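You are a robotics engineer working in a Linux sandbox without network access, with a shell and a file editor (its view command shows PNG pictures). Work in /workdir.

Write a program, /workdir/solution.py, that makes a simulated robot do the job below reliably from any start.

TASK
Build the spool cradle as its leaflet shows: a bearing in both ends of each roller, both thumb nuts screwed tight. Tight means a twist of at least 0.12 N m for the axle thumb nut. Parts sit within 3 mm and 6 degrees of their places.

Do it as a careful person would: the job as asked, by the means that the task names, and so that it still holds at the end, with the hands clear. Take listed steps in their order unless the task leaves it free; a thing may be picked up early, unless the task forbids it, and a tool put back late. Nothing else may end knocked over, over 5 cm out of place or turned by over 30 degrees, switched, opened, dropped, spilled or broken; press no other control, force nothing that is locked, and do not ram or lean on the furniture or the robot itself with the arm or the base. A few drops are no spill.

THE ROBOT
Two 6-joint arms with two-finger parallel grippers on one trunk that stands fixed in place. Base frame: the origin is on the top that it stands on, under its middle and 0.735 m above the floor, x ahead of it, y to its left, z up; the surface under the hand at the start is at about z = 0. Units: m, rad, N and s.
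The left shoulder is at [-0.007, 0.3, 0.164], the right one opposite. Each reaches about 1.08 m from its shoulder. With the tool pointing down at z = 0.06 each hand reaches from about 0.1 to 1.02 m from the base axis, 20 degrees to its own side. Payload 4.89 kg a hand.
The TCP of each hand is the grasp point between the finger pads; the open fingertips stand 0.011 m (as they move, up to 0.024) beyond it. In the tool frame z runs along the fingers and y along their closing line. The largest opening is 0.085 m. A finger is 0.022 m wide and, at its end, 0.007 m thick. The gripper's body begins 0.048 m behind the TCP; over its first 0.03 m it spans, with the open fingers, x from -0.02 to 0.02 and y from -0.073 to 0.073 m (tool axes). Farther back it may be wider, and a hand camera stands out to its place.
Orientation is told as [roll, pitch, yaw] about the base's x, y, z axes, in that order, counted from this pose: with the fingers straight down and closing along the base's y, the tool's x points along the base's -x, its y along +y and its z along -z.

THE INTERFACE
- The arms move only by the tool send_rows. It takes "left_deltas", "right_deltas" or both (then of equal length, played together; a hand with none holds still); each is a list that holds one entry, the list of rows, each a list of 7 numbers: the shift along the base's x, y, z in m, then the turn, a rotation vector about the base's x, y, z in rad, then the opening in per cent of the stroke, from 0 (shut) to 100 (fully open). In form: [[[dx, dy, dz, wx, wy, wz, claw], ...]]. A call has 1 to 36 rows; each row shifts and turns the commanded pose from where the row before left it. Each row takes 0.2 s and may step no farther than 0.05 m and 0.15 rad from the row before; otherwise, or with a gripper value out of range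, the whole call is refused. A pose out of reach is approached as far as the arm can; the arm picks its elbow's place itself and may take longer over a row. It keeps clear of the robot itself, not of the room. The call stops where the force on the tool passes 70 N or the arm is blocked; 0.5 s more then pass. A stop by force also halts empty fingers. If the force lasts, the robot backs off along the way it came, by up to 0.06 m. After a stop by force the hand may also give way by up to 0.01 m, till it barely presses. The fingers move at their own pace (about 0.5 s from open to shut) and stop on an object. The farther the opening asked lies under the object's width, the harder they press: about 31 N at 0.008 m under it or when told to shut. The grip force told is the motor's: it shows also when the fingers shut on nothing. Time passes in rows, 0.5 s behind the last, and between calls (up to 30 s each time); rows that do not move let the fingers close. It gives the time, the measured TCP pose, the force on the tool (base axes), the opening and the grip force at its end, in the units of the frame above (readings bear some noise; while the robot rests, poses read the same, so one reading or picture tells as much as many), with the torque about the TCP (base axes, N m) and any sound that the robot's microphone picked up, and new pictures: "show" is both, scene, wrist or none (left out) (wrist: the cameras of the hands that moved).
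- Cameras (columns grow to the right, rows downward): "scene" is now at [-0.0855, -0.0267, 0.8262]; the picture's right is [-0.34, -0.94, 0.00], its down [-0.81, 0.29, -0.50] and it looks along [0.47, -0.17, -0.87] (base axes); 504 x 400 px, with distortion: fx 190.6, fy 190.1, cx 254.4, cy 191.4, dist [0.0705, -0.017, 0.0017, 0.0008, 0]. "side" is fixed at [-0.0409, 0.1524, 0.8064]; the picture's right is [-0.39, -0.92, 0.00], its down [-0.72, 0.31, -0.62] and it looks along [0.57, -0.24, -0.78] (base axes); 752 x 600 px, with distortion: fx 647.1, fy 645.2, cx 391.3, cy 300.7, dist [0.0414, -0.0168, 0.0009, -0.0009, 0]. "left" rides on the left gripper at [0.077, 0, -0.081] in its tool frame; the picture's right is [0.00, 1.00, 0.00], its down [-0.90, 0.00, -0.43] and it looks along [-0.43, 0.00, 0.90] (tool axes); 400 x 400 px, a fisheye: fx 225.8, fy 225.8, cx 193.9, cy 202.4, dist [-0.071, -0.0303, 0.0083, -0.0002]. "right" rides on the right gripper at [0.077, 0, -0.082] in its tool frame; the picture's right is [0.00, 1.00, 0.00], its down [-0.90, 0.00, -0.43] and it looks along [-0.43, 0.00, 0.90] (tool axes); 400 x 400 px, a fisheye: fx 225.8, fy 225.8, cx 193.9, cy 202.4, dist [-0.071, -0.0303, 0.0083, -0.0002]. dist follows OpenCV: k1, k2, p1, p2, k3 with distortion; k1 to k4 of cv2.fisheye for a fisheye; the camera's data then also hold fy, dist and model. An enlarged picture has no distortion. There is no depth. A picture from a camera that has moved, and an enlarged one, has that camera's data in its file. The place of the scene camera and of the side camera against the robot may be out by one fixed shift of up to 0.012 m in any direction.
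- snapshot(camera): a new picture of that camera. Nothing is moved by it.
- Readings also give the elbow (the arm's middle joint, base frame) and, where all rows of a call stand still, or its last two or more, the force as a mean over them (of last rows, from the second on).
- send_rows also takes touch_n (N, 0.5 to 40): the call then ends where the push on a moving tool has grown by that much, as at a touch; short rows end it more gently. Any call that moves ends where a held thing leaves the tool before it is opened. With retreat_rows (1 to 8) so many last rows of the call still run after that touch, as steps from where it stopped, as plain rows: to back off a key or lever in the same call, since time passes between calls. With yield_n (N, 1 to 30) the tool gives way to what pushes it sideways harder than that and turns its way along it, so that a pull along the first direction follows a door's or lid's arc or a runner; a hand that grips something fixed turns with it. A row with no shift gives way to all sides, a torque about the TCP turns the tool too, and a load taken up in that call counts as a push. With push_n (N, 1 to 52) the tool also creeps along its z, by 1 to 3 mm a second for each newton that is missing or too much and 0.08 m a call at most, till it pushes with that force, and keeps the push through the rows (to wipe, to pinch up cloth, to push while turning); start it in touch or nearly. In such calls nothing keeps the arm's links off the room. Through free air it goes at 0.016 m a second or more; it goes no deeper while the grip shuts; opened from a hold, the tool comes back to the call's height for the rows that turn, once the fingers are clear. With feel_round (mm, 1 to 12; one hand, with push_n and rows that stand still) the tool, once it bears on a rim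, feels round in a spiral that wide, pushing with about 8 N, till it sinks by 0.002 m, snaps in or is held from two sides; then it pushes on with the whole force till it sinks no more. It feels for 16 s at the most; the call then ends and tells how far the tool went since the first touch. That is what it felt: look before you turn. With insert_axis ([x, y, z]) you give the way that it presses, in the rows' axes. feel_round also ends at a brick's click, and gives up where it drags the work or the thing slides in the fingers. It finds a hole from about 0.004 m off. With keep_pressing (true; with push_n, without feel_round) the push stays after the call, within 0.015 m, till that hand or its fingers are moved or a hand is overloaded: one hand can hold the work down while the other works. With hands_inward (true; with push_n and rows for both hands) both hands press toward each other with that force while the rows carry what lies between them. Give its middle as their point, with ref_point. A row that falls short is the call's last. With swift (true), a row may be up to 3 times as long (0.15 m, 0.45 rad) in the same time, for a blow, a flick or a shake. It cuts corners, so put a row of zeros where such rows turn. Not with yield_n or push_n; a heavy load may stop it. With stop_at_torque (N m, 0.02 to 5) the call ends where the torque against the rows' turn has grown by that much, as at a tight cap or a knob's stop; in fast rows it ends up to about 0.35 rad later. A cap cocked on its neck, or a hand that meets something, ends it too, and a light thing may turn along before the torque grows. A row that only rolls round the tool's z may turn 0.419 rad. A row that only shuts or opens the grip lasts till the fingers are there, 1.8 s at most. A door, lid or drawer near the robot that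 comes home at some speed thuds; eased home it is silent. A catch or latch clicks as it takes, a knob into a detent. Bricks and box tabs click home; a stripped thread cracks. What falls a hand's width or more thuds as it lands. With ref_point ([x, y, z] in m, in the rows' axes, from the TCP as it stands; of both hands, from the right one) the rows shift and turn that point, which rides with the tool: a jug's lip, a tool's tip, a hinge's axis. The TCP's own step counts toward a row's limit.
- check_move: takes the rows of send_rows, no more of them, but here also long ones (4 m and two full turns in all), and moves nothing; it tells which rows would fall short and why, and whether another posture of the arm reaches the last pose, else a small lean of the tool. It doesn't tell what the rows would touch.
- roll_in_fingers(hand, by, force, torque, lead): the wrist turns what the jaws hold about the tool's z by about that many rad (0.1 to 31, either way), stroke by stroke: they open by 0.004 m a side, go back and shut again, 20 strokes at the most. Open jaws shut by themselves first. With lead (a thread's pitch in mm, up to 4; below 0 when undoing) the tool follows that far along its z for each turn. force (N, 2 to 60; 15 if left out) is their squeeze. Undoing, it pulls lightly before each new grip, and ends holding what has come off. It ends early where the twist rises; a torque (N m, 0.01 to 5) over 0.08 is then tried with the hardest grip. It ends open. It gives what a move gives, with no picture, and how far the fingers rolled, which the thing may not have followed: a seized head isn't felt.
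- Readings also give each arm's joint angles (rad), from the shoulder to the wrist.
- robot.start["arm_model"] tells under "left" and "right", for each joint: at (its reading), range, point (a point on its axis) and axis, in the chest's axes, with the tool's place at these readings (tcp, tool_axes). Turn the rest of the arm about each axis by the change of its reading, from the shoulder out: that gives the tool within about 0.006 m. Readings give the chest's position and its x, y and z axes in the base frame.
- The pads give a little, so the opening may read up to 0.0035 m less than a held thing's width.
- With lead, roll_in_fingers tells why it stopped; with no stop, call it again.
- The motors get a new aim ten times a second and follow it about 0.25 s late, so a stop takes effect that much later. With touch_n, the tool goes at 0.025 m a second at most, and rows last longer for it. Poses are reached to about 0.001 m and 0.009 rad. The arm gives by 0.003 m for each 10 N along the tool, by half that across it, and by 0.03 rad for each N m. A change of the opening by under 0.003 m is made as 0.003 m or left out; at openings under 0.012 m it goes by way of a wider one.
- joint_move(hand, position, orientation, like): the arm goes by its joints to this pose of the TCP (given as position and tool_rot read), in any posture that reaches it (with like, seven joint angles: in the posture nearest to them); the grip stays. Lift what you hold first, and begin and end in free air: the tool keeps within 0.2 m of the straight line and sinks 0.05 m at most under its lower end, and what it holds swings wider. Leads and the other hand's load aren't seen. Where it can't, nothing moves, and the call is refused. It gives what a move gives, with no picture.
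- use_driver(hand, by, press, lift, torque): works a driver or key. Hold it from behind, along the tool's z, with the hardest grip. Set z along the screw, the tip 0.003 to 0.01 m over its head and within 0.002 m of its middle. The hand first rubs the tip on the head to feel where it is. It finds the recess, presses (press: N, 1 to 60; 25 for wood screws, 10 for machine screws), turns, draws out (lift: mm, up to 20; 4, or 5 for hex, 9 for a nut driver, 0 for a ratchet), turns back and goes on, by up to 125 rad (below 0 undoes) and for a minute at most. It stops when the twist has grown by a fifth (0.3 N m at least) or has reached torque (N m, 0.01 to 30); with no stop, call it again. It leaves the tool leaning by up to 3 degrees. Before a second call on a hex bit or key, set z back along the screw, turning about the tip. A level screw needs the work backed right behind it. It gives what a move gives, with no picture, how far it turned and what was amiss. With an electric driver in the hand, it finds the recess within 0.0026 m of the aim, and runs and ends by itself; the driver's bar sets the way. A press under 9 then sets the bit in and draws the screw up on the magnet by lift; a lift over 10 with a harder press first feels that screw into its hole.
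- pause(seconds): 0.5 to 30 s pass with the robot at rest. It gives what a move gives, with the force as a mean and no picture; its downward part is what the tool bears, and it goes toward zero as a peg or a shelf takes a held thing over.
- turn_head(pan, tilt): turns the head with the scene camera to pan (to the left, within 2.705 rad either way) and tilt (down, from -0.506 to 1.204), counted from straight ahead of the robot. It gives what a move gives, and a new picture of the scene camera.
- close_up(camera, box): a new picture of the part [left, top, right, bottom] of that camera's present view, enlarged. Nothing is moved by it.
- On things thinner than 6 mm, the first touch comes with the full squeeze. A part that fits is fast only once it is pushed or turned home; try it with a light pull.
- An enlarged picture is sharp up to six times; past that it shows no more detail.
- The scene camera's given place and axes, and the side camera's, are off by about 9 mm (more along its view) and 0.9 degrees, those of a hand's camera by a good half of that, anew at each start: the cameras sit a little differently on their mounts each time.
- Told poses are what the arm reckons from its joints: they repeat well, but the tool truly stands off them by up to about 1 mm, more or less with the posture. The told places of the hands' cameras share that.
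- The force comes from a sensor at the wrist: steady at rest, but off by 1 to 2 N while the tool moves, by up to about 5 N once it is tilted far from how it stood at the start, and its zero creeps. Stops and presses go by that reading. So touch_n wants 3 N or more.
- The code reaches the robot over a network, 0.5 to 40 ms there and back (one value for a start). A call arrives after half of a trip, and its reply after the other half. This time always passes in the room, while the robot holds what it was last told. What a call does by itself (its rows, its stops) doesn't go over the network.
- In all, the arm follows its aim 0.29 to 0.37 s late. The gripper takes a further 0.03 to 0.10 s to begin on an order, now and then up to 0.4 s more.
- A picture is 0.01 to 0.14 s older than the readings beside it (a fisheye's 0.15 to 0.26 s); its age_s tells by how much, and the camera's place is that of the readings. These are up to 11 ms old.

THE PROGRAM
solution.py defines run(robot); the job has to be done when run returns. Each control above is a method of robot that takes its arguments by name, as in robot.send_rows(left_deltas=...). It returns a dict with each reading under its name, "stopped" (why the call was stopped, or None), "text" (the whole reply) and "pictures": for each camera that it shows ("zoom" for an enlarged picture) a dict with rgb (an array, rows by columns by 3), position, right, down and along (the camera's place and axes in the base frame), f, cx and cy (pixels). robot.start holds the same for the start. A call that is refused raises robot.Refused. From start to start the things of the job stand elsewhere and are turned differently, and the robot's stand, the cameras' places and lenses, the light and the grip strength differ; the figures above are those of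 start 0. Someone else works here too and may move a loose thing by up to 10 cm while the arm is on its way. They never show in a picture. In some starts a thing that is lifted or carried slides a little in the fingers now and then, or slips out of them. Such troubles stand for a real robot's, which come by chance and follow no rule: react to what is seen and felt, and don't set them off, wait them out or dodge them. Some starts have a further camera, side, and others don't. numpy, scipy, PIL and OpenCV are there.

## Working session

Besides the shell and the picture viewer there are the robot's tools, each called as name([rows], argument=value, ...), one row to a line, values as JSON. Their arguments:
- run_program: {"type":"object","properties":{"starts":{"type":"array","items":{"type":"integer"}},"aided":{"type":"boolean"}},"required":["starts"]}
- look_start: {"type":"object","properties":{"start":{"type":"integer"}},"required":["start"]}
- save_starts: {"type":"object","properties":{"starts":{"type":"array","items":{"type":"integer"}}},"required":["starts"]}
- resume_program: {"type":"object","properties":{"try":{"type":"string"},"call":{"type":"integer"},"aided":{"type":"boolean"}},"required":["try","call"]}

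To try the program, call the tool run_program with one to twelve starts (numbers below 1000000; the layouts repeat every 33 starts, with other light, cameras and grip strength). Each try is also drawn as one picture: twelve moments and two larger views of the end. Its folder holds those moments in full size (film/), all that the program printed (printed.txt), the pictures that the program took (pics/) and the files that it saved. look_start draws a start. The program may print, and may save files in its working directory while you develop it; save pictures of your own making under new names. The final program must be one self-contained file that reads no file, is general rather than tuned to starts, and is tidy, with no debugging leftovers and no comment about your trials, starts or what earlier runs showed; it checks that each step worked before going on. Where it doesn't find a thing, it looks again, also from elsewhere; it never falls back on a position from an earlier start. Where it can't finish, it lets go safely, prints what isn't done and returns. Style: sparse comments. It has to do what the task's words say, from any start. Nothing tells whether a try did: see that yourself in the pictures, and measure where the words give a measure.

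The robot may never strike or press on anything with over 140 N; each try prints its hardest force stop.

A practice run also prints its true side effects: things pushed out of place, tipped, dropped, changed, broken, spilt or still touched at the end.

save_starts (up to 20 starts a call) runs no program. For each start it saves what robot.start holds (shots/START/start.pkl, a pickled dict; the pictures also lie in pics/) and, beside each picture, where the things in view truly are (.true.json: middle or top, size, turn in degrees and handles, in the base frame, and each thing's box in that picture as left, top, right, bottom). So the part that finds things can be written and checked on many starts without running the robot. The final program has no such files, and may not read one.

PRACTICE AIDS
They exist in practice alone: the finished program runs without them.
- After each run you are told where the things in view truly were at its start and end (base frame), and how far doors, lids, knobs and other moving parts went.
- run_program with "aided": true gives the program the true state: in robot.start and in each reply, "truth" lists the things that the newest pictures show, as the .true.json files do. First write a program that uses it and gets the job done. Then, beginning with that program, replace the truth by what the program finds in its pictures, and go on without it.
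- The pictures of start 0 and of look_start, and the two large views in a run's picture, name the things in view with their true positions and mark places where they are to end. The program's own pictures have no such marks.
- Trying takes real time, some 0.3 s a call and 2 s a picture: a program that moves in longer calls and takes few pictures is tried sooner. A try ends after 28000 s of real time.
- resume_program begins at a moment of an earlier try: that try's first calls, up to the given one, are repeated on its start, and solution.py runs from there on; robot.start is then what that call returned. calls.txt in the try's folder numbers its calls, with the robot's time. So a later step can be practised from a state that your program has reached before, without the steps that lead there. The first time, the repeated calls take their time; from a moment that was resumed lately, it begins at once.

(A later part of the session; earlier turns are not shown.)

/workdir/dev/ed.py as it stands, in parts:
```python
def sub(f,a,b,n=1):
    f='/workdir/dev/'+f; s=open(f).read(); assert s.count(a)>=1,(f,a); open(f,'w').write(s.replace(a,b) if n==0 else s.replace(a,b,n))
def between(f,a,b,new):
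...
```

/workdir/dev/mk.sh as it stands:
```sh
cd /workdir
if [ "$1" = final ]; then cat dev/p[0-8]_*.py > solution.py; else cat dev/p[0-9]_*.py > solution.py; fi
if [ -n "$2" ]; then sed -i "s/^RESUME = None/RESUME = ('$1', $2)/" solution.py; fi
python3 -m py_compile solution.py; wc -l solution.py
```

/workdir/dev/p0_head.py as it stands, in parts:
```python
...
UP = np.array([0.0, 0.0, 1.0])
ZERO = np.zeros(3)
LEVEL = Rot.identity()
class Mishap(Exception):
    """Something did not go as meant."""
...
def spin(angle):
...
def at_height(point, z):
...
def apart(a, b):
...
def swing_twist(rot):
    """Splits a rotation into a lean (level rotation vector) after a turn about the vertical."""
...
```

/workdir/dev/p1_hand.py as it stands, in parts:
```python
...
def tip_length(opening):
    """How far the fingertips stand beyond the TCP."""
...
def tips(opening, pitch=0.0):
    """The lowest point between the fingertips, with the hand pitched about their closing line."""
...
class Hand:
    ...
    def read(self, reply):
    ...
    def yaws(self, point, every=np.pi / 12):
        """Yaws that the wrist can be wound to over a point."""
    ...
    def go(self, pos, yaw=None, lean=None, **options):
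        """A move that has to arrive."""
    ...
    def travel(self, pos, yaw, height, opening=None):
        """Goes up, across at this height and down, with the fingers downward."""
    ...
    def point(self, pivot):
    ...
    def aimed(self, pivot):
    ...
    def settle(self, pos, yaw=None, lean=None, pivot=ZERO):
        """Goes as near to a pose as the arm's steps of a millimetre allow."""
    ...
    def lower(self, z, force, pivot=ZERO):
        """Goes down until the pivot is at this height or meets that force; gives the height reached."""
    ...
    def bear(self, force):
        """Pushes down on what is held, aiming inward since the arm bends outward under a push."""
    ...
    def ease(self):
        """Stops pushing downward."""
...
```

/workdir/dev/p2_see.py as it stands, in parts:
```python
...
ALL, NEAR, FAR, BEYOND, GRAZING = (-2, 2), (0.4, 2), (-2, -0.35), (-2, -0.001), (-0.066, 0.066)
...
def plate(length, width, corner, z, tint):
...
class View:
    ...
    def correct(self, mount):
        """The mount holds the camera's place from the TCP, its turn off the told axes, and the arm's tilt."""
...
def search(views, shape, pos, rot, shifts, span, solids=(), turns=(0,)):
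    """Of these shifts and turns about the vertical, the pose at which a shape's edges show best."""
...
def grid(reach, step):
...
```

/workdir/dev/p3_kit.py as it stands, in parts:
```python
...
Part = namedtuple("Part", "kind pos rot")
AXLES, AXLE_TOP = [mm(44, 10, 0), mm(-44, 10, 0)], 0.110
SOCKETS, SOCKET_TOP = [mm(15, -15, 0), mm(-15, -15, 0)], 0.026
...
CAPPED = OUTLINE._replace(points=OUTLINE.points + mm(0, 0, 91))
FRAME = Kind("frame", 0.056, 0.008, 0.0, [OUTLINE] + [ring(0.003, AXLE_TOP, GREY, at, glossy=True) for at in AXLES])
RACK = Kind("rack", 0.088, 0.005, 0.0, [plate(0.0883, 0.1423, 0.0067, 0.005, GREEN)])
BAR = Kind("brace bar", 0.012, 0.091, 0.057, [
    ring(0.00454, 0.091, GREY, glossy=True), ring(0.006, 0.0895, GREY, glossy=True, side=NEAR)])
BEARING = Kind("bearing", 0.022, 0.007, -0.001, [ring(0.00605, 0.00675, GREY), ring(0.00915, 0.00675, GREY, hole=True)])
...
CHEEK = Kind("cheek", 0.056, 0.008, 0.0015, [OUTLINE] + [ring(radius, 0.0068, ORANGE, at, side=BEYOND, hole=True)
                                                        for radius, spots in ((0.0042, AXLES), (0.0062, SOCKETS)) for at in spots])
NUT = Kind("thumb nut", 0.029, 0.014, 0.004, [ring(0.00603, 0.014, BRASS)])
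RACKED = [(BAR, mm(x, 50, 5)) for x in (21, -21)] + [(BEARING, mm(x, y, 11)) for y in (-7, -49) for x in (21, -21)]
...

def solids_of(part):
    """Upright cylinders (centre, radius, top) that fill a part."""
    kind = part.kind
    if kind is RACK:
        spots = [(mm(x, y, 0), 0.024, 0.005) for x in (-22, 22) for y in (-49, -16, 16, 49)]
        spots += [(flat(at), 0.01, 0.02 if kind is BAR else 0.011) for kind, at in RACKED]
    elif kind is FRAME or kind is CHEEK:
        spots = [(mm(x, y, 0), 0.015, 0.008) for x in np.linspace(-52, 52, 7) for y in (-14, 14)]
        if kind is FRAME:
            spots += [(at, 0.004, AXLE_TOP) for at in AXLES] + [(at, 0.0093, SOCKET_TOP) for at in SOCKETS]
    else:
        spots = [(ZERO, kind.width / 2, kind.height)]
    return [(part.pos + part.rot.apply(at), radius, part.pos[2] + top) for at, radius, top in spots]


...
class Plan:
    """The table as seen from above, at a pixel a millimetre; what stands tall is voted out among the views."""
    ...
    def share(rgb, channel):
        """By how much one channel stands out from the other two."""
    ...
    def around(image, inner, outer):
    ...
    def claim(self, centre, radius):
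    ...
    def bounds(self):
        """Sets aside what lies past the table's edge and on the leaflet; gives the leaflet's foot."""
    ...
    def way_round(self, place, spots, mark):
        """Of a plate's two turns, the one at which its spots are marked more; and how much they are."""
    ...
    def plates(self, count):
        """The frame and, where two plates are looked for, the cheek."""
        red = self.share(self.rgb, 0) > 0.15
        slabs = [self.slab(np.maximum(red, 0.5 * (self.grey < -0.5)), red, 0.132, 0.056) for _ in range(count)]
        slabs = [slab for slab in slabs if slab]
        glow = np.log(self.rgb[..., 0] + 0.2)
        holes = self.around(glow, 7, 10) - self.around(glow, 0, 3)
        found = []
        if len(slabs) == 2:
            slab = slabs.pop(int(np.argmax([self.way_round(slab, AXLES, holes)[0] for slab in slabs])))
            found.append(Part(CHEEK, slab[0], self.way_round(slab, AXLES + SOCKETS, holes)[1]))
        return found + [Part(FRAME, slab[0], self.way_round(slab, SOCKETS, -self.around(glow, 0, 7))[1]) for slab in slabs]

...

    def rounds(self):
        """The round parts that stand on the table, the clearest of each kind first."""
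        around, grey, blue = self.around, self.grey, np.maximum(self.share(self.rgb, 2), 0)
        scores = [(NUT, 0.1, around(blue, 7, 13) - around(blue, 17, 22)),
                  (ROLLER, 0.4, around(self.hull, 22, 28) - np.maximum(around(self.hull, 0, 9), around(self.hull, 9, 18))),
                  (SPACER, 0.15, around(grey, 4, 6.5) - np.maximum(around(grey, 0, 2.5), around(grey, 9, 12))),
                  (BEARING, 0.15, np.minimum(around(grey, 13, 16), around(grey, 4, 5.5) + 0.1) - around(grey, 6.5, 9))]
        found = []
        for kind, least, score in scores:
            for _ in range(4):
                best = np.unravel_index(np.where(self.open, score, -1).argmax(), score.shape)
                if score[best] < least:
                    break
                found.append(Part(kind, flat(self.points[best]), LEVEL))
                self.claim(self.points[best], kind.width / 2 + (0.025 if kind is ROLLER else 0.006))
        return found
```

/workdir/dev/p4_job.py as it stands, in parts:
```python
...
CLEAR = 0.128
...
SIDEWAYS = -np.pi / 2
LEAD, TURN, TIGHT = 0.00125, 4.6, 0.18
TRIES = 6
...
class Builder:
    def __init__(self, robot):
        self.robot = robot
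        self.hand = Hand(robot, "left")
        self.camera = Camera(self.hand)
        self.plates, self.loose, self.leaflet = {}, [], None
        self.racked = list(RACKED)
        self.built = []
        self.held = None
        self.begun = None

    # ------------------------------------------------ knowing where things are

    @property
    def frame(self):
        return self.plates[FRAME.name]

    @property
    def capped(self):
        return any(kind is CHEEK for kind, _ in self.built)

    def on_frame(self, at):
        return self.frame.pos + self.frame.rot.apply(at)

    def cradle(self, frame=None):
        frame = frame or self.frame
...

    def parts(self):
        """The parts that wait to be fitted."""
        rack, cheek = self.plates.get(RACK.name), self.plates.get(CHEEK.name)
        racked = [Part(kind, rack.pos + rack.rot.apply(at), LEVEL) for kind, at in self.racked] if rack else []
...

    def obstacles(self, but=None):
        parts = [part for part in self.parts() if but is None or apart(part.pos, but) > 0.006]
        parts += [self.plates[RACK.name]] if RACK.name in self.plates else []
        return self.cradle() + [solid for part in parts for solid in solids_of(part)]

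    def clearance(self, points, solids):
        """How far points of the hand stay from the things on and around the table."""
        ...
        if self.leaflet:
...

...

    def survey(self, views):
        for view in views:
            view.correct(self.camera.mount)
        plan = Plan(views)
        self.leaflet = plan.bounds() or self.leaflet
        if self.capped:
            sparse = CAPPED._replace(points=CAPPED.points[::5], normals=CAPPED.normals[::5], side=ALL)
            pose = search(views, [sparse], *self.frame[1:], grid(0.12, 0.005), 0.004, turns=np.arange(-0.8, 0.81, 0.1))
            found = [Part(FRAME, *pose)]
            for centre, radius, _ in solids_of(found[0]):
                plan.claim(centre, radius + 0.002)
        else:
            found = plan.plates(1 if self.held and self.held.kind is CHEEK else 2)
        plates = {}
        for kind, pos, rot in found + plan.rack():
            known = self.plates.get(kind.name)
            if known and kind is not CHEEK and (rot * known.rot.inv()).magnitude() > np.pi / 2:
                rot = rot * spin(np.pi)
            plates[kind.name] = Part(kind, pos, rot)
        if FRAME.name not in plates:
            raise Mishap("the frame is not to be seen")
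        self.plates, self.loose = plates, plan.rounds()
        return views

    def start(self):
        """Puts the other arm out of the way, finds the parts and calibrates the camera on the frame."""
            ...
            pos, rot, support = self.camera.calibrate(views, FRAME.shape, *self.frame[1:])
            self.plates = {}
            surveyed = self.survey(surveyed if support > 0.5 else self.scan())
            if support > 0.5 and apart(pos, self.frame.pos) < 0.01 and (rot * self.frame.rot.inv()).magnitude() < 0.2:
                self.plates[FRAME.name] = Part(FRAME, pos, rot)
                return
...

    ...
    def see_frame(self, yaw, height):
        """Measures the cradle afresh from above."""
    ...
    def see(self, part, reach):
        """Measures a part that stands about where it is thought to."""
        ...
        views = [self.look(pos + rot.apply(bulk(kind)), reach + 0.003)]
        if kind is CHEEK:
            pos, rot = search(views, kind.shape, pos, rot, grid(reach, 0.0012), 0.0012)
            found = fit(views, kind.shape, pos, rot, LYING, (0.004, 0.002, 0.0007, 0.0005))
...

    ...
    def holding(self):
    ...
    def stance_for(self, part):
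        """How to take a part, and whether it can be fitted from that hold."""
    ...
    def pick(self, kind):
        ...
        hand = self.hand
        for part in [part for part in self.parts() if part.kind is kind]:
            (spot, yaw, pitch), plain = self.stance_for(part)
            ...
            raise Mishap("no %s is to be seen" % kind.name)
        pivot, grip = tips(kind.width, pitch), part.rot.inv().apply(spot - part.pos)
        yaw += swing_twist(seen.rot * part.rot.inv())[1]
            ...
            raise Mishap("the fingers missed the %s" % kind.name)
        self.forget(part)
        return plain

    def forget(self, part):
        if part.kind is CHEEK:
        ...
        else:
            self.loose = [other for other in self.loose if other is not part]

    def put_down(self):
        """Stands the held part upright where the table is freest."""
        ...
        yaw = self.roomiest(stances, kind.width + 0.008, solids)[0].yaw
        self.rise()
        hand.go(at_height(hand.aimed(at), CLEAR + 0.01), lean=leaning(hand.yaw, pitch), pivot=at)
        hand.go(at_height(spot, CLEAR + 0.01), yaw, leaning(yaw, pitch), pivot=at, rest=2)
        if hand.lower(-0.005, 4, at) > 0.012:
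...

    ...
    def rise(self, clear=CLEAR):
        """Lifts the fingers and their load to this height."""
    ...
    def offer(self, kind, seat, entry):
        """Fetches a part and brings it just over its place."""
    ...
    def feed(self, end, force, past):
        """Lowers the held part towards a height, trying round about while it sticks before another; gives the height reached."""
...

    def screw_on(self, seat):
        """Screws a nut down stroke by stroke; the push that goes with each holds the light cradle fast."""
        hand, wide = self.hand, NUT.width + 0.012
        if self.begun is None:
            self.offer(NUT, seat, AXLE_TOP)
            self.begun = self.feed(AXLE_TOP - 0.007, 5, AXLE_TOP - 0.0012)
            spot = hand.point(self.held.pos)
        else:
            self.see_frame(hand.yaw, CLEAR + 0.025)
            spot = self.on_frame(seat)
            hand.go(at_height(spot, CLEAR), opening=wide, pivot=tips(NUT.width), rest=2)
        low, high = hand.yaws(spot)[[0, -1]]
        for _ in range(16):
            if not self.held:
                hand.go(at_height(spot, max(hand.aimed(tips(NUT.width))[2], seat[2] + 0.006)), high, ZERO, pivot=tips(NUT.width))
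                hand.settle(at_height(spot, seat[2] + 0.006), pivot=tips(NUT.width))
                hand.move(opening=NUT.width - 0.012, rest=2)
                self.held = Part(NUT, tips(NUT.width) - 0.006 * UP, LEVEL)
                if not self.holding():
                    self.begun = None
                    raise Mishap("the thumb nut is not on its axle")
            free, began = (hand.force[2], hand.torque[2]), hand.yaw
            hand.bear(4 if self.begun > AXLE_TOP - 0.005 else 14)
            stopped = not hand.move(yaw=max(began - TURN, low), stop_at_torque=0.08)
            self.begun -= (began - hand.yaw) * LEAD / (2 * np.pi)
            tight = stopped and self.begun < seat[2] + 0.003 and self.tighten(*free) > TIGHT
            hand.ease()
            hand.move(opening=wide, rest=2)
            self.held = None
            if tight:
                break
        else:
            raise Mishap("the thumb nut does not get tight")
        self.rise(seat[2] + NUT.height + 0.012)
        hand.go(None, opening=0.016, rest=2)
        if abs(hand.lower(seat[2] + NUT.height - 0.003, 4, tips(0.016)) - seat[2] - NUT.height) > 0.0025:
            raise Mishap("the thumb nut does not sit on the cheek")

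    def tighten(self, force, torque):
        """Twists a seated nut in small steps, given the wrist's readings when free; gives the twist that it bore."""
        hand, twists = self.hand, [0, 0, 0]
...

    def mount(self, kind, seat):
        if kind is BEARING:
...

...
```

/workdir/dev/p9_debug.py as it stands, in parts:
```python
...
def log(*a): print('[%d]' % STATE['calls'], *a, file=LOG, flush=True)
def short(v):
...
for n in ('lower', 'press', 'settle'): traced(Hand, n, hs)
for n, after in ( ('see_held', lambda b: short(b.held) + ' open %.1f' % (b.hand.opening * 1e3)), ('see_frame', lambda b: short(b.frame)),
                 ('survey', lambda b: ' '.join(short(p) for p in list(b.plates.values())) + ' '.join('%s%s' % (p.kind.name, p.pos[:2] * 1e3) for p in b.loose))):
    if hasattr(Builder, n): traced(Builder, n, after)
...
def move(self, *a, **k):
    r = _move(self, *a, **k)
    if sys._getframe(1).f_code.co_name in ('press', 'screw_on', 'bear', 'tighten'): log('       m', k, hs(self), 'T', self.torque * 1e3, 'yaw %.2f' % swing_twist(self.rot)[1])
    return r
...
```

View /workdir/runs/029_start6/film.png

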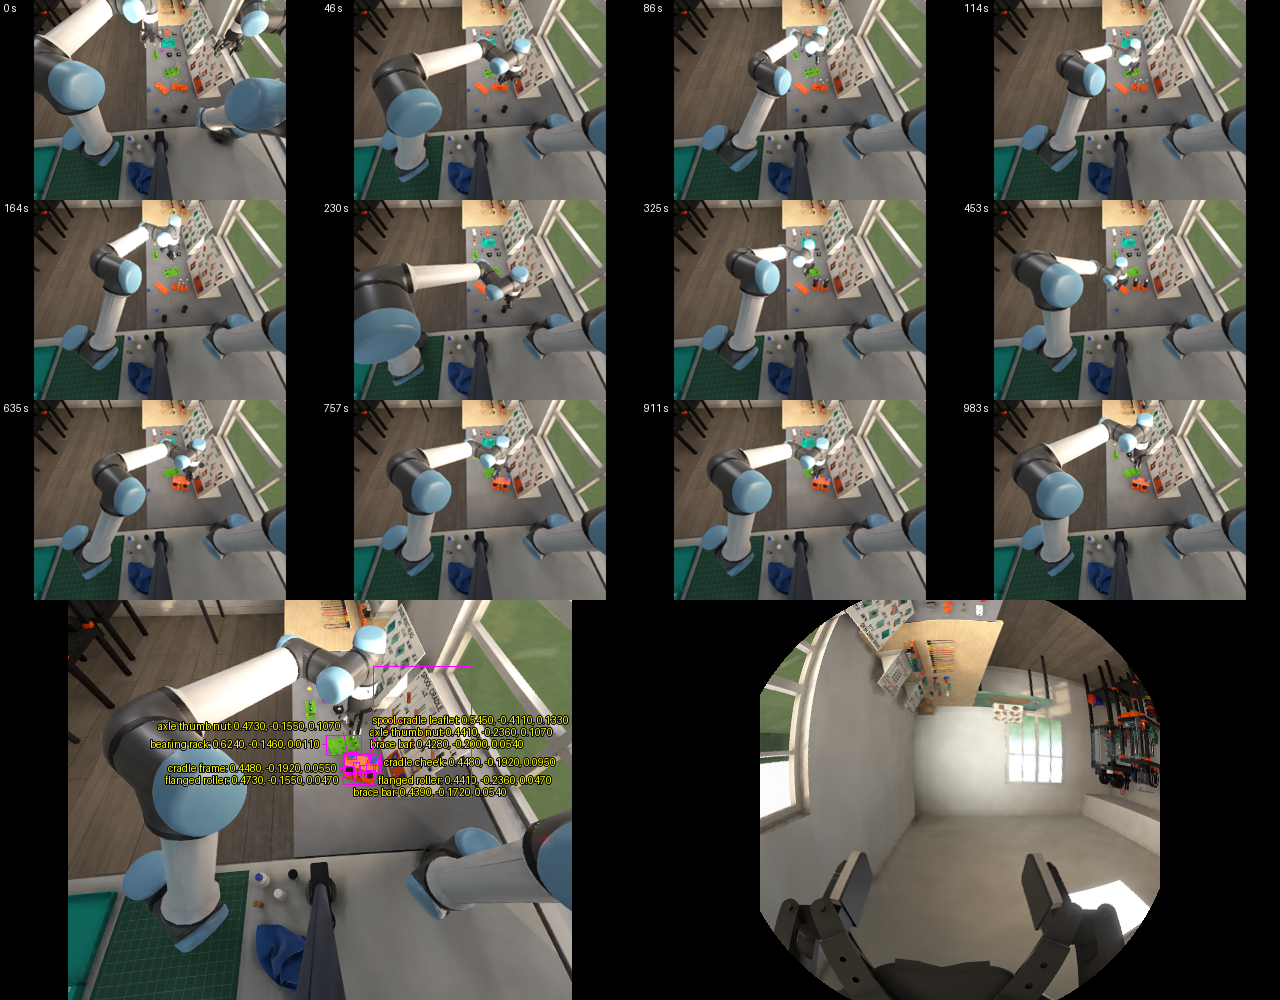

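```bash
cd /workdir && cat dev/ed.py && cat dev/tw.py && cat dev/rep.sh && cat > /tmp/e.py <<'EOF'
import sys; sys.path.insert(0,'/workdir/dev')
p='/workdir/dev/p4_job.py'
s=open(p).read()
a=s.index('    def screw_on(self, seat):'); b=s.index('    def mount(self, kind, seat):')
s=s[:a]+'''    def screw_on(self, seat):
        """Screws a nut down stroke by stroke; the push that goes with each holds the light cradle fast."""
        hand, wide, pivot = self.hand, NUT.width + 0.012, tips(NUT.width)
        if self.begun is None:
            self.offer(NUT, seat, AXLE_TOP)
            self.begun = self.feed(AXLE_TOP - 0.007, 5, AXLE_TOP - 0.0012)
            spot = at_height(hand.point(self.held.pos), seat[2] + 0.0065)
        else:
            self.see_frame(hand.yaw, CLEAR + 0.025)
            spot = self.on_frame(seat) + 0.0065 * UP
            hand.go(at_height(spot, CLEAR), opening=wide, pivot=pivot, rest=2)
        low, high = hand.yaws(spot)[[0, -1]]
        unloaded, twists = [], [0]
        for _ in range(16):
            if not self.held:
                hand.go(at_height(spot, max(hand.aimed(pivot)[2], spot[2])), high, ZERO, pivot=pivot)
                hand.settle(spot, pivot=pivot)
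                unloaded.append(hand.torque[2])
                hand.move(opening=NUT.width - 0.012, rest=2)
                self.held = Part(NUT, pivot - 0.0065 * UP, LEVEL)
                if not self.holding():
                    self.begun = None
                    raise Mishap("the thumb nut is not on its axle")
            seated, began = twists[-1] > 0.1, hand.yaw
            if not seated:
                hand.bear(4 if self.begun > AXLE_TOP - 0.005 else 14)
                seated = not hand.move(yaw=max(began - TURN, low), stop_at_torque=0.08)
                self.begun -= (began - hand.yaw) * LEAD / (2 * np.pi)
            if seated and unloaded and self.begun < seat[2] + 0.003:
                twists.append(self.tighten(np.mean(unloaded), seat[2] + 0.0015))
            hand.ease()
            hand.move(opening=wide, rest=2)
            self.held = None
            if twists[-1] > TIGHT + 0.04 or min(twists[-2:]) > TIGHT:
                break
        else:
            raise Mishap("the thumb nut does not get tight")
        self.rise(seat[2] + NUT.height + 0.012)
        hand.go(None, opening=0.016, rest=2)
        if abs(hand.lower(seat[2] + NUT.height - 0.003, 4, tips(0.016)) - seat[2] - NUT.height) > 0.0025:
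            raise Mishap("the thumb nut does not sit on the cheek")

    def tighten(self, unloaded, floor):
        """Twists a seated nut in small steps while the fingertips stay over a floor; gives the twist that it bore."""
        hand, twists = self.hand, [0, 0, 0]
        hand.bear(24)
        while np.mean(twists[-3:]) < TIGHT + 0.07 and len(twists) < 12 and hand.move(yaw=hand.yaw - 0.05, rest=2):
            if hand.point(tips(NUT.width))[2] < floor:
                break
            twists.append(hand.torque[2] - unloaded)
        return np.convolve(twists, np.ones(3) / 3).max()

'''+s[b:]
s=s.replace("LEAD, TURN, TIGHT = 0.00125, 4.6, 0.18","LEAD, TURN, TIGHT = 0.00125, 4.6, 0.14")
open(p,'w').write(s)
p='/workdir/dev/p9_debug.py'
s=open(p).read()
s=s.replace("'yaw %.2f' % swing_twist(self.rot)[1])","'yaw %.2f' % swing_twist(self.rot)[1], 'sq %.1f' % self.squeeze)")
s=s.replace("for n, after in ( (","for n, after in (('tighten', None), (")
open(p,'w').write(s)
EOF
python3 /tmp/e.py && cat > dev/tw.py <<'EOF'
import sys,re,glob
for pre in sys.argv[1:]:
  for f in sorted(glob.glob('/workdir/runs/%s*/log.txt'%pre)):
    print(f.split('/')[-2]); row=[]; n=0; sq=''
    for l in open(f):
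        if 'stop_at_torque' in l and ' m ' in l: n+=1
        if " m {'yaw'" in l and 'stop_at' not in l:
            z=re.search(r'pos \[[^\]]* ([\d.]+) *\]',l).group(1); F=re.search(r'F \[[^\]]* (-?[\d.]+) *\]',l).group(1); T=re.search(r'T \[[^\]]*[ \[](-?[\d]+)\. *\]',l).group(1)
            sq=l.split('sq')[-1].strip()
            row.append('%s/%d/%.0f'%(T,float(F),float(z)-23.3))
        if '   tighten' in l: print('   strokes',n,'sq',sq,' '.join(row),l.split('tighten')[1].strip()); row=[]
        if '>> mount thumb' in l: n=0
EOF
sh dev/mk.sh 028_start10 285; ls runs/028_start10 | head -40
```

```text
def sub(f,a,b,n=1):
    f='/workdir/dev/'+f; s=open(f).read(); assert s.count(a)>=1,(f,a); open(f,'w').write(s.replace(a,b) if n==0 else s.replace(a,b,n))
def between(f,a,b,new):
    f='/workdir/dev/'+f; s=open(f).read(); i=s.index(a); j=s.index(b,i) if b else len(s); open(f,'w').write(s[:i]+new+s[j:])
import re,sys
for run in sys.argv[1:]:
    row=[]
    for l in open('/workdir/runs/%s/log.txt'%run):
        m=re.search(r" m (\{.*?\}).*F \[(.*?)\] open (\S+).*T \[(.*?)\]",l)
        if m and 'touch_n' not in m[1]:
            F=float(m[2].split()[-1]); T=float(m[4].split()[-1])
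            if 'yaw' in m[1] and 'stop_at' not in m[1]: row.append('%d'%T)
            elif 'stop_at' in m[1]: row.append('s%d%s'%(T,'!' if 'stopped' in l else ''))
            else: row.append('|%dN,%s,%d:'%(F,m[3],T))
        elif ('mount thumb' in l or '!!' in l or 'END' in l) and row: print(run,' '.join(row)); row=[]
        elif 'truth' in l and 'nut' in l: row.append('{'+l.split('truth')[1].strip()+'}')
# mishaps of runs with this prefix
for d in /workdir/runs/$1*; do echo "== $(basename $d): mounts $(grep -c '>> mount' $d/log.txt) lowers $(grep -c ' lower ' $d/log.txt)"; grep '!!\|Traceback\|Error\|heard' $d/log.txt | cut -c1-${2:-150}; done
1261 solution.py
calls.txt
film
film.png
log.txt
pics
printed.txt
rec.pkl
solution.py
state_101.pkl
state_138.pkl
state_157.pkl
state_175.pkl
state_203.pkl
state_230.pkl
state_248.pkl
state_285.pkl
state_303.pkl
state_31.pkl
state_321.pkl
state_48.pkl
state_65.pkl
```

resume_program(try="028_start10", call=285, aided=true)

```text
start 10: the program ran to its end; ended at 1028 s after 224 calls; force stops 0; side effects: none; picture: runs/030_start10/film.png
truly, at the start (base frame, m): cradle frame middle [0.379, -0.089, 0.055], turned 0.0 degrees; sealed roller bearing middle [0.629, -0.074, 0.015], turned -166.0 degrees; sealed roller bearing middle [0.588, -0.085, 0.015], turned -166.0 degrees; sealed roller bearing middle [0.639, -0.115, 0.015], turned -166.0 degrees; sealed roller bearing middle [0.599, -0.125, 0.015], turned -166.0 degrees; flanged roller middle [0.418, -0.187, 0.036], turned 93.0 degrees; axle spacer middle [0.598, -0.007, 0.004], turned 141.0 degrees; brace bar middle [0.653, -0.169, 0.051], turned -166.0 degrees; flanged roller middle [0.184, -0.068, 0.036], turned 27.0 degrees;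 axle spacer middle [0.254, -0.036, 0.004], turned 34.0 degrees; brace bar middle [0.612, -0.18, 0.051], turned -166.0 degrees; cradle cheek middle [0.407, -0.006, 0.004], turned -178.0 degrees; axle thumb nut middle [0.301, -0.156, 0.007], turned -158.0 degrees; axle thumb nut middle [0.307, 0.05, 0.007], turned -92.0 degrees; spool cradle leaflet middle [0.458, -0.419, 0.133], turned -176.0 degrees; bearing rack middle [0.621, -0.127, 0.011], turned -166.0 degrees
truly, at the end (base frame, m): cradle frame middle [0.382, -0.088, 0.055], turned -2.0 degrees; sealed roller bearing middle [0.339, -0.077, 0.08], turned -132.0 degrees; sealed roller bearing middle [0.427, -0.08, 0.079], turned -161.0 degrees; sealed roller bearing middle [0.339, -0.077, 0.015], turned -152.0 degrees; sealed roller bearing middle [0.427, -0.08, 0.014], turned -159.0 degrees; flanged roller middle [0.427, -0.08, 0.047], turned 51.0 degrees; axle spacer middle [0.339, -0.077, 0.087], turned 178.0 degrees; brace bar middle [0.367, -0.103, 0.054], turned -80.0 degrees; flanged roller middle [0.339, -0.077, 0.047], turned 68.0 degrees; axle spacer middle [0.427, -0.079, 0.087], turned 7.0 degrees; brace bar middle [0.397, -0.104, 0.054], turned -161.0 degrees; cradle cheek middle [0.383, -0.089, 0.095], turned -2.0 degrees; axle thumb nut middle [0.427, -0.08, 0.107], turned -159.0 degrees; axle thumb nut middle [0.339, -0.077, 0.107], turned -85.0 degrees; bearing rack middle [0.621, -0.127, 0.011], turned -166.0 degrees; spool cradle leaflet middle [0.458, -0.419, 0.133], turned -176.0 degrees
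The spool cradle is built.
```

```bash
cd /workdir && python3 dev/tw.py 030; awk '/>> mount thumb/{c++} c==0' runs/030_start10/log.txt | cut -c1-220 | head -50
```

```text
030_start10
   strokes 9 sq 35.7 160/23/104 180/22/104 180/21/104 210/21/104 230/20/104 220/21/104 0.0075 0.1005 -> 0.2125
   strokes 9 sq 35.6 -40/20/103 -30/18/101 180/16/101 180/16/101 200/15/101 230/16/101 240/16/101 270/15/101 0.0200 0.1005 -> 0.2267
[285] >> mount cheek [ 0.  0. 91.]
[285]    roomiest [[406.   -6.    1.5], -3.1416, 0] room -14.2
[285]    roomiest [[454.   -6.    1.5], 0.0000, 0.6000] room 5.6
[287]      fit 0 see moved [-0.7  0.1  0. ] [0.  0.  2.3] support 1.00 
[289]    lower 0.0015 5 [ 10.   0. -19.] -> 0.0012 pos [457.4  -3.5  22.5] aim [457.   -3.9  22.7] F [-0.6  1.3  1.1] open 68.3 
[290]      fit 1 see moved [ 0.6 -0.5  0. ] [0. 0. 0.] support 1.00 
[291]    settle [454.7  -3.7   1.5] -> None pos [457.4  -3.5  22.6] aim [457.2  -3.6  22.8] F [-0.5  1.1  1. ] open 68.3 
[292] >> put_down
[292]    roomiest [[520.   -8.4   1.4], -1.5708, 0.6000] room 3.0
[296]    lower -0.0050 4 [-29.1  -0.  -47.5] -> 0.0003 pos [520.9 -10.8  22.7] aim [520.  -10.8  22.7] F [ 1.  -1.1  0.1] open 56.1 stopped in row
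[299]    roomiest [[520.   40.    1.5], -1.5670, 0] room 74.5
[302]      fit 2 see moved [-0.6  0.5  0. ] [ 0.   0.  -0.1] support 1.00 
[304]    lower 0.0015 5 [  0.   0. -19.] -> 0.0012 pos [521.6  40.8  20.2] aim [520.6  40.5  20.6] F [0.  0.8 0.4] open 68.0 
[305]      fit 3 see moved [0.4 0.4 0. ] [0. 0. 0.] support 0.97 
[308]    settle [520.6  40.5   1.5] -> None pos [520.4  40.   20.2] aim [520.6  40.5  20.5] F [-0.2  0.8  0.2] open 68.0 
[312]      fit 4 fit_frame moved [ 0.4 -0.1  0. ] [0.  0.  0.1] support 1.00 
[312]      fit 5 fit_frame moved [ 0.  -0.2  0. ] [ 0.   0.  -0.1] support 0.86 
[312]      fit 6 fit_frame moved [-0.   0.2  0. ] [0.  0.  0.1] support 1.00 
[312]    see_frame -3.1426 0.1483 -> None (frame [385.4 -91.7   0. ] lean[0. 0.] yaw0.0)
[314]      fit 7 see_held moved [-0.1  0.  -0.7] [-0.   0.8  0. ] support 0.94 ('hand [ -0.2  -0.  -20.6] z 127.1', [([0.385, -0.092, 0.132], 0)])
[314]      fit 8 see_held moved [-0.2  0.1 -0.1] [ 0.2  0.  -0.2] support 0.94 ('hand [ -0.   -0.1 -20.7] z 127.0', [([0.385, -0.092, 0.132], 0)])
[314]    see_held -> None (cheek [ -0.1  -0.1 -20.7] lean[0. 0.] yaw179.8) open 56.1
[315]    settle [385.4 -91.7 115. ] -3.1375 [-0. -0. -0.] [ -0.1  -0.1 -20.7] -> None pos [385.3 -92.  135.5] aim [385.3 -91.8 135.7] F [-0.6  0.  -0.2] open 56.1 
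[316]    lower 0.0870 8 [ -0.1  -0.1 -20.7] -> 0.0905 pos [385.7 -92.3 111.2] aim [385.3 -91.8 111.2] F [-0.7  1.1  0.8] open 56.1 stopped in row
```

```bash
cd /workdir && grep -l "left the\|leaves the\|slipped" runs/*/log.txt | tr '\n' ' '; grep -h -B1 "left the\|leaves the" runs/02[0-8]*/log.txt | grep -v "^--" | cut -c1-330 | head -24
```

```text
runs/015_start1/log.txt runs/016_start1/log.txt runs/020_start1/log.txt runs/023_start1/log.txt runs/025_start2/log.txt runs/026_start0/log.txt runs/026_start3/log.txt runs/026_start4/log.txt runs/027_start3/log.txt runs/028_start11/log.txt runs/028_start2/log.txt runs/028_start5/log.txt runs/028_start6/log.txt runs/028_start7/log.txt runs/028_start8/log.txt runs/028_start9/log.txt [408]       truth [('frame', [0.479, -0.184, 0.055], -160.0), ('b nut', [0.44, -0.208, 0.106], 49.0)]
[409]      @ send_rows {} ['stopped in row 4 (left hand): the held thing left the tool; the commanded pose is now the measured one'] [0.4331, -0.2001, 0.1381] [-1.5, -0.1, 1.5] [0.17, -0.13, -0.01] 0.0168
[413]        m {'rest': 3, 'push_n': 30} pos [ 433.5 -201.4  136.9] aim [ 431.8 -200.2  137.1] F [-5.3  3.6 29.1] open 13.3  T [ 120. -450.   30.] yaw 1.80
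[414]      @ send_rows {'push_n': 30} ['stopped in row 4 (left hand): the held thing left the tool; the commanded pose is now the measured one'] [0.4358, -0.2002, 0.1364] [-1.2, -0.5, 0.7] [0.06, -0.15, 0.0] 0.0168
[416]       truth [('frame', [0.48, -0.191, 0.055], -164.0), ('b nut', [0.44, -0.213, 0.106], 46.0)]
[417]      @ send_rows {} ['stopped in row 3 (left hand): the held thing left the tool; the commanded pose is now the measured one'] [0.4388, -0.2018, 0.1224] [-1.5, -1.9, 1.7] [0.13, -0.17, 0.0] 0.0268
[423]       truth [('frame', [0.392, -0.214, 0.055], 50.0), ('b nut', [0.413, -0.174, 0.106], -101.0)]
[425]      @ send_rows {} ['stopped in row 4 (left hand): the held thing left the tool; the commanded pose is now the measured one'] [0.4373, -0.2013, 0.1025] [0.3, -1.1, 0.6] [0.13, -0.23, 0.1] 0.048
[529]       truth [('frame', [0.465, -0.176, 0.055], -143.0), ('b nut', [0.435, -0.211, 0.106], 66.0), ('b nut', [0.506, -0.158, 0.106], 171.0)]
[530]      @ send_rows {} ['stopped in row 4 (left hand): the held thing left the tool; the commanded pose is now the measured one'] [0.5062, -0.1589, 0.1383] [-0.8, -0.3, 4.0] [0.05, -0.15, 0.03] 0.0152
[92]        m {'step': 0.004, 'rest': 2, 'touch_n': 25.200000000000003} pos [492.8 -97.3 102.3] aim [490.5 -95.8  87.6] F [-2.8  2.6 29.1] open 10.3  T [140. 220.   0.] yaw -1.69
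[93]      @ send_rows {} ['stopped in row 4 (left hand): the held thing left the tool; the commanded pose is now the measured one'] [0.4909, -0.0967, 0.1043] [0.1, -0.1, 0.6] [0.02, 0.02, 0.0] 0.0136
[139]        m {'step': 0.004, 'rest': 2, 'touch_n': 10.299999999999997} pos [ 408.3 -104.4   42.6] aim [ 405.9 -104.3   19.2] F [ 0.1  3.2 52.4] open 16.7  T [-10. 500. -80.] yaw 1.60
[140]      @ send_rows {} ['stopped in row 5 (left hand): the held thing left the tool; the commanded pose is now the measured one'] [0.4058, -0.1037, 0.0459] [0.9, -0.6, 0.3] [0.17, 0.09, -0.12] 0.0099
[292]    settle [421.9   9.2  20.5] -> None pos [421.8   9.2  20.7] aim [421.9   9.2  20.5] F [-0.2 -0.5  1.1] open 68.4 
[294]      @ send_rows {} ['heard: thud', 'stopped in row 4 (left hand): the held thing left the tool; the commanded pose is now the measured one'] [0.421, 0.0093, 0.1488] [-0.8, -0.5, 0.5] [0.07, -0.11, 0.01] 0.0444
[294] !! the hand did not get through (stopped in row 4 (left hand): the held thing left the tool; the commanded pose is now the measured one) pos [421.    9.3 148.8] aim [421.    9.3 148.8] F [-0.8 -0.5  0.5] open 44.4 stopped in row
[115]        m {'step': 0.004, 'rest': 2, 'touch_n': 32.0} pos [ 282.5 -190.3   42.6] aim [ 282.3 -189.7   29.2] F [-1.7  1.2 27.4] open 13.6  T [-120. -380.   80.] yaw 2.42
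[116]      @ send_rows {} ['stopped in row 4 (left hand): the held thing left the tool; the commanded pose is now the measured one'] [0.2824, -0.1899, 0.0456] [-1.6, -0.5, -3.1] [-0.08, -0.31, 0.1] 0.0131
[89]        m {'step': 0.004, 'rest': 2, 'touch_n': 28.799999999999997} pos [ 526.  -172.6  101.8] aim [ 524.1 -170.9   88.9] F [-2.   1.7 24.8] open 10.2  T [  0. 100. -30.] yaw -2.26
[90]      @ send_rows {} ['stopped in row 4 (left hand): the held thing left the tool; the commanded pose is now the measured one'] [0.5251, -0.1713, 0.103] [1.2, 0.2, -0.2] [-0.03, 0.15, -0.02] 0.0128
[243]        m {'step': 0.004, 'rest': 2, 'touch_n': 18.5} pos [ 445.6 -144.3  106.4] aim [ 444.6 -142.9   85.5] F [-5.4  5.2 44.3] open 9.9  T [300. 290.  20.] yaw -1.54
[244]      @ send_rows {} ['stopped in row 5 (left hand): the held thing left the tool; the commanded pose is now the measured one'] [0.4439, -0.1435, 0.1085] [0.5, 0.2, 0.0] [-0.05, 0.02, -0.02] 0.0131
[416]        m {'yaw': np.float64(0.030388374055759712), 'rest': 2} pos [ 534.4 -186.2  136.9] aim [ 531.7 -183.1  120.1] F [ 2.8 -4.1 30.1] open 13.1  T [-350.   40.  180.] yaw 0.04
```

```bash
cd /workdir && grep -H -B1 "!! the hand did not get through (stopped in row . (left hand): the held\|slipped" runs/*/log.txt | cut -c1-300 | head; grep -l thud runs/*/log.txt; tail -3 runs/030_start10/printed.txt; head -3 runs/030_start10/calls.txt | cut -c1-200
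```

```text
runs/025_start2/log.txt-[294]      @ send_rows {} ['heard: thud', 'stopped in row 4 (left hand): the held thing left the tool; the commanded pose is now the measured one'] [0.421, 0.0093, 0.1488] [-0.8, -0.5, 0.5] [0.07, -0.11, 0.01] 0.0444
runs/025_start2/log.txt:[294] !! the hand did not get through (stopped in row 4 (left hand): the held thing left the tool; the commanded pose is now the measured one) pos [421.    9.3 148.8] aim [421.    9.3 148.8] F [-0.8 -0.5  0.5] open 44.4 stopped in row
--
runs/028_start8/log.txt-[266]      @ send_rows {} ['stopped in row 4 (left hand): the held thing left the tool; the commanded pose is now the measured one'] [0.3701, -0.033, 0.1492] [-1.2, 0.0, -0.1] [0.02, -0.17, 0.0] 0.0436
runs/028_start8/log.txt:[266] !! the hand did not get through (stopped in row 4 (left hand): the held thing left the tool; the commanded pose is now the measured one) pos [370.1 -33.  149.2] aim [370.1 -33.  149.2] F [-1.2  0.  -0.1] open 43.6 stopped in row
runs/025_start2/log.txt
The spool cradle is built.
1 1.7 s send_rows
2 5.0 s send_rows
3 8.7 s send_rows
```

```bash
cd /workdir/dev && cat > /tmp/e.py <<'EOF'
import sys; sys.path.insert(0,'/workdir/dev')
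from ed import *
f='p4_job.py'
sub(f,'''        self.plates, self.loose, self.leaflet = {}, [], None
        self.racked = list(RACKED)
        self.built = []
''','''        self.frame = self.rack = self.leaflet = None
        self.loose, self.tried, self.built = [], [], []
''')
sub(f,'''    @property
    def frame(self):
        return self.plates[FRAME.name]

''','')
between(f,'    def parts(self):','    def clearance(','''    def obstacles(self, but=None):
        parts = [part for part in self.loose + [self.rack] if part and (but is None or apart(part.pos, but) > 0.006)]
        return self.cradle() + [solid for part in parts for solid in solids_of(part)]

''')
between(f,'    def survey(self, views):','    def start(self):','''    def survey(self, views):
        """Finds the cradle and whatever may be a part; each of those gets a close look before it is taken."""
        for view in views:
            view.correct(self.camera.mount)
        plan, cheek = Plan(views), None
        self.leaflet = plan.bounds() or self.leaflet
        if self.capped:
            sparse = CAPPED._replace(points=CAPPED.points[::5], normals=CAPPED.normals[::5], side=ALL)
            frame = Part(FRAME, *search(views, [sparse], *self.frame[1:], grid(0.12, 0.005), 0.004, turns=np.arange(-0.8, 0.81, 0.1)))
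            for centre, radius, _ in solids_of(frame):
                plan.claim(centre, radius + 0.002)
        else:
            frame, cheek = plan.plates(1 if self.held and self.held.kind is CHEEK else 2)
        if frame is None:
            raise Mishap("the frame is not to be seen")
        self.frame = same_way(frame, self.frame) if self.built else frame
        self.rack = same_way(plan.rack(), self.rack) if self.built else plan.rack()
        stood = [part for part in self.loose if part.kind is BAR and part.pos[2] < 0.002]
        racked = [Part(kind, self.rack.pos + self.rack.rot.apply(at), LEVEL) for kind, at in RACKED] if self.rack else []
        self.loose = stood + racked + plan.rounds() + [cheek] * bool(cheek)
        return views

''')
sub(f,'''            self.plates = {}
''','')
sub(f,'self.plates[FRAME.name] = Part(FRAME, pos, rot)','self.frame = Part(FRAME, pos, rot)',0)
between(f,'''        for part in [part for part in self.parts() if part.kind is kind]:''','''        pivot, grip = tips''','''        parts = [part for part in self.loose if part.kind is kind]
        for part in sorted(parts, key=lambda part: sum(apart(part.pos, spot) < 0.01 for spot in self.tried)):
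            (spot, yaw, pitch), plain = self.stance_for(part)
            hover = CLEAR + tip_length(kind.width)
            hand.travel(at_height(part.pos, hover), yaw, hover, opening=kind.width + 0.012)
            self.tried.append(part.pos)
            seen = self.see(part, 0.006)
            if seen:
                break
        else:
            raise Mishap("no %s is to be seen" % kind.name)
''')
sub(f,'''        self.forget(part)
        return plain
''','''        self.loose = [other for other in self.loose if other is not part]
        return plain
''')
between(f,'    def forget(self, part):','    def put_down(self):','')
between(f,'''        if kind is CHEEK:
            self.plates[CHEEK.name]''','''        self.rise()

    def let_go''','''        self.loose.insert(0, Part(kind, spot, spin(swing_twist(hand.rot * turn)[1])))
''')
sub(f,'''        self.begun = None
        self.rise()

    def withdraw''','''        self.begun = None
        self.rise()

    def withdraw''')
f='p3_kit.py'
between(f,'''        found = []
        if len(slabs) == 2:''','    def rounds(self):','''        slabs.sort(key=lambda slab: self.way_round(slab, AXLES, holes)[0])
        marks = [(FRAME, SOCKETS, -self.around(glow, 0, 7)), (CHEEK, AXLES + SOCKETS, holes)]
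        found = [Part(kind, slab[0], self.way_round(slab, spots, mark)[1]) for slab, (kind, spots, mark) in zip(slabs, marks)]
        return found + [None] * (2 - len(found))

    def rack(self):
        green = self.share(self.rgb, 1)
        slab = self.slab(green > 0.12, green > 0.12, 0.088, 0.142)
        spots = [at for kind, at in RACKED if kind is BEARING]
        return slab and Part(RACK, slab[0], self.way_round(slab, spots, -self.around(green, 0, 10))[1])

''')
sub(f,'''def solids_of(part):''','''def same_way(plate, known):
    """A plate that looks much alike both ways round, turned the way that it was known to be."""
    if plate and known and (plate.rot * known.rot.inv()).magnitude() > np.pi / 2:
        return plate._replace(rot=plate.rot * spin(np.pi))
    return plate or known


def solids_of(part):''')
f='p9_debug.py'
sub(f,"' '.join(short(p) for p in list(b.plates.values())) + ' '.join('%s%s' % (p.kind.name, p.pos[:2] * 1e3) for p in b.loose)","short(b.frame) + short(b.rack) + ' '.join('%s%s' % (p.kind.name, p.pos[:2] * 1e3) for p in b.loose if p.pos[2] < 0.002)")
EOF
python3 /tmp/e.py && grep -n "plates\|racked\|self.parts" p4_job.py p9_debug.py; sh mk.sh
```

```text
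p4_job.py:85:            frame, cheek = plan.plates(1 if self.held and self.held.kind is CHEEK else 2)
p4_job.py:91:        racked = [Part(kind, self.rack.pos + self.rack.rot.apply(at), LEVEL) for kind, at in RACKED] if self.rack else []
p4_job.py:92:        self.loose = stood + racked + plan.rounds() + [cheek] * bool(cheek)
1242 solution.py
```

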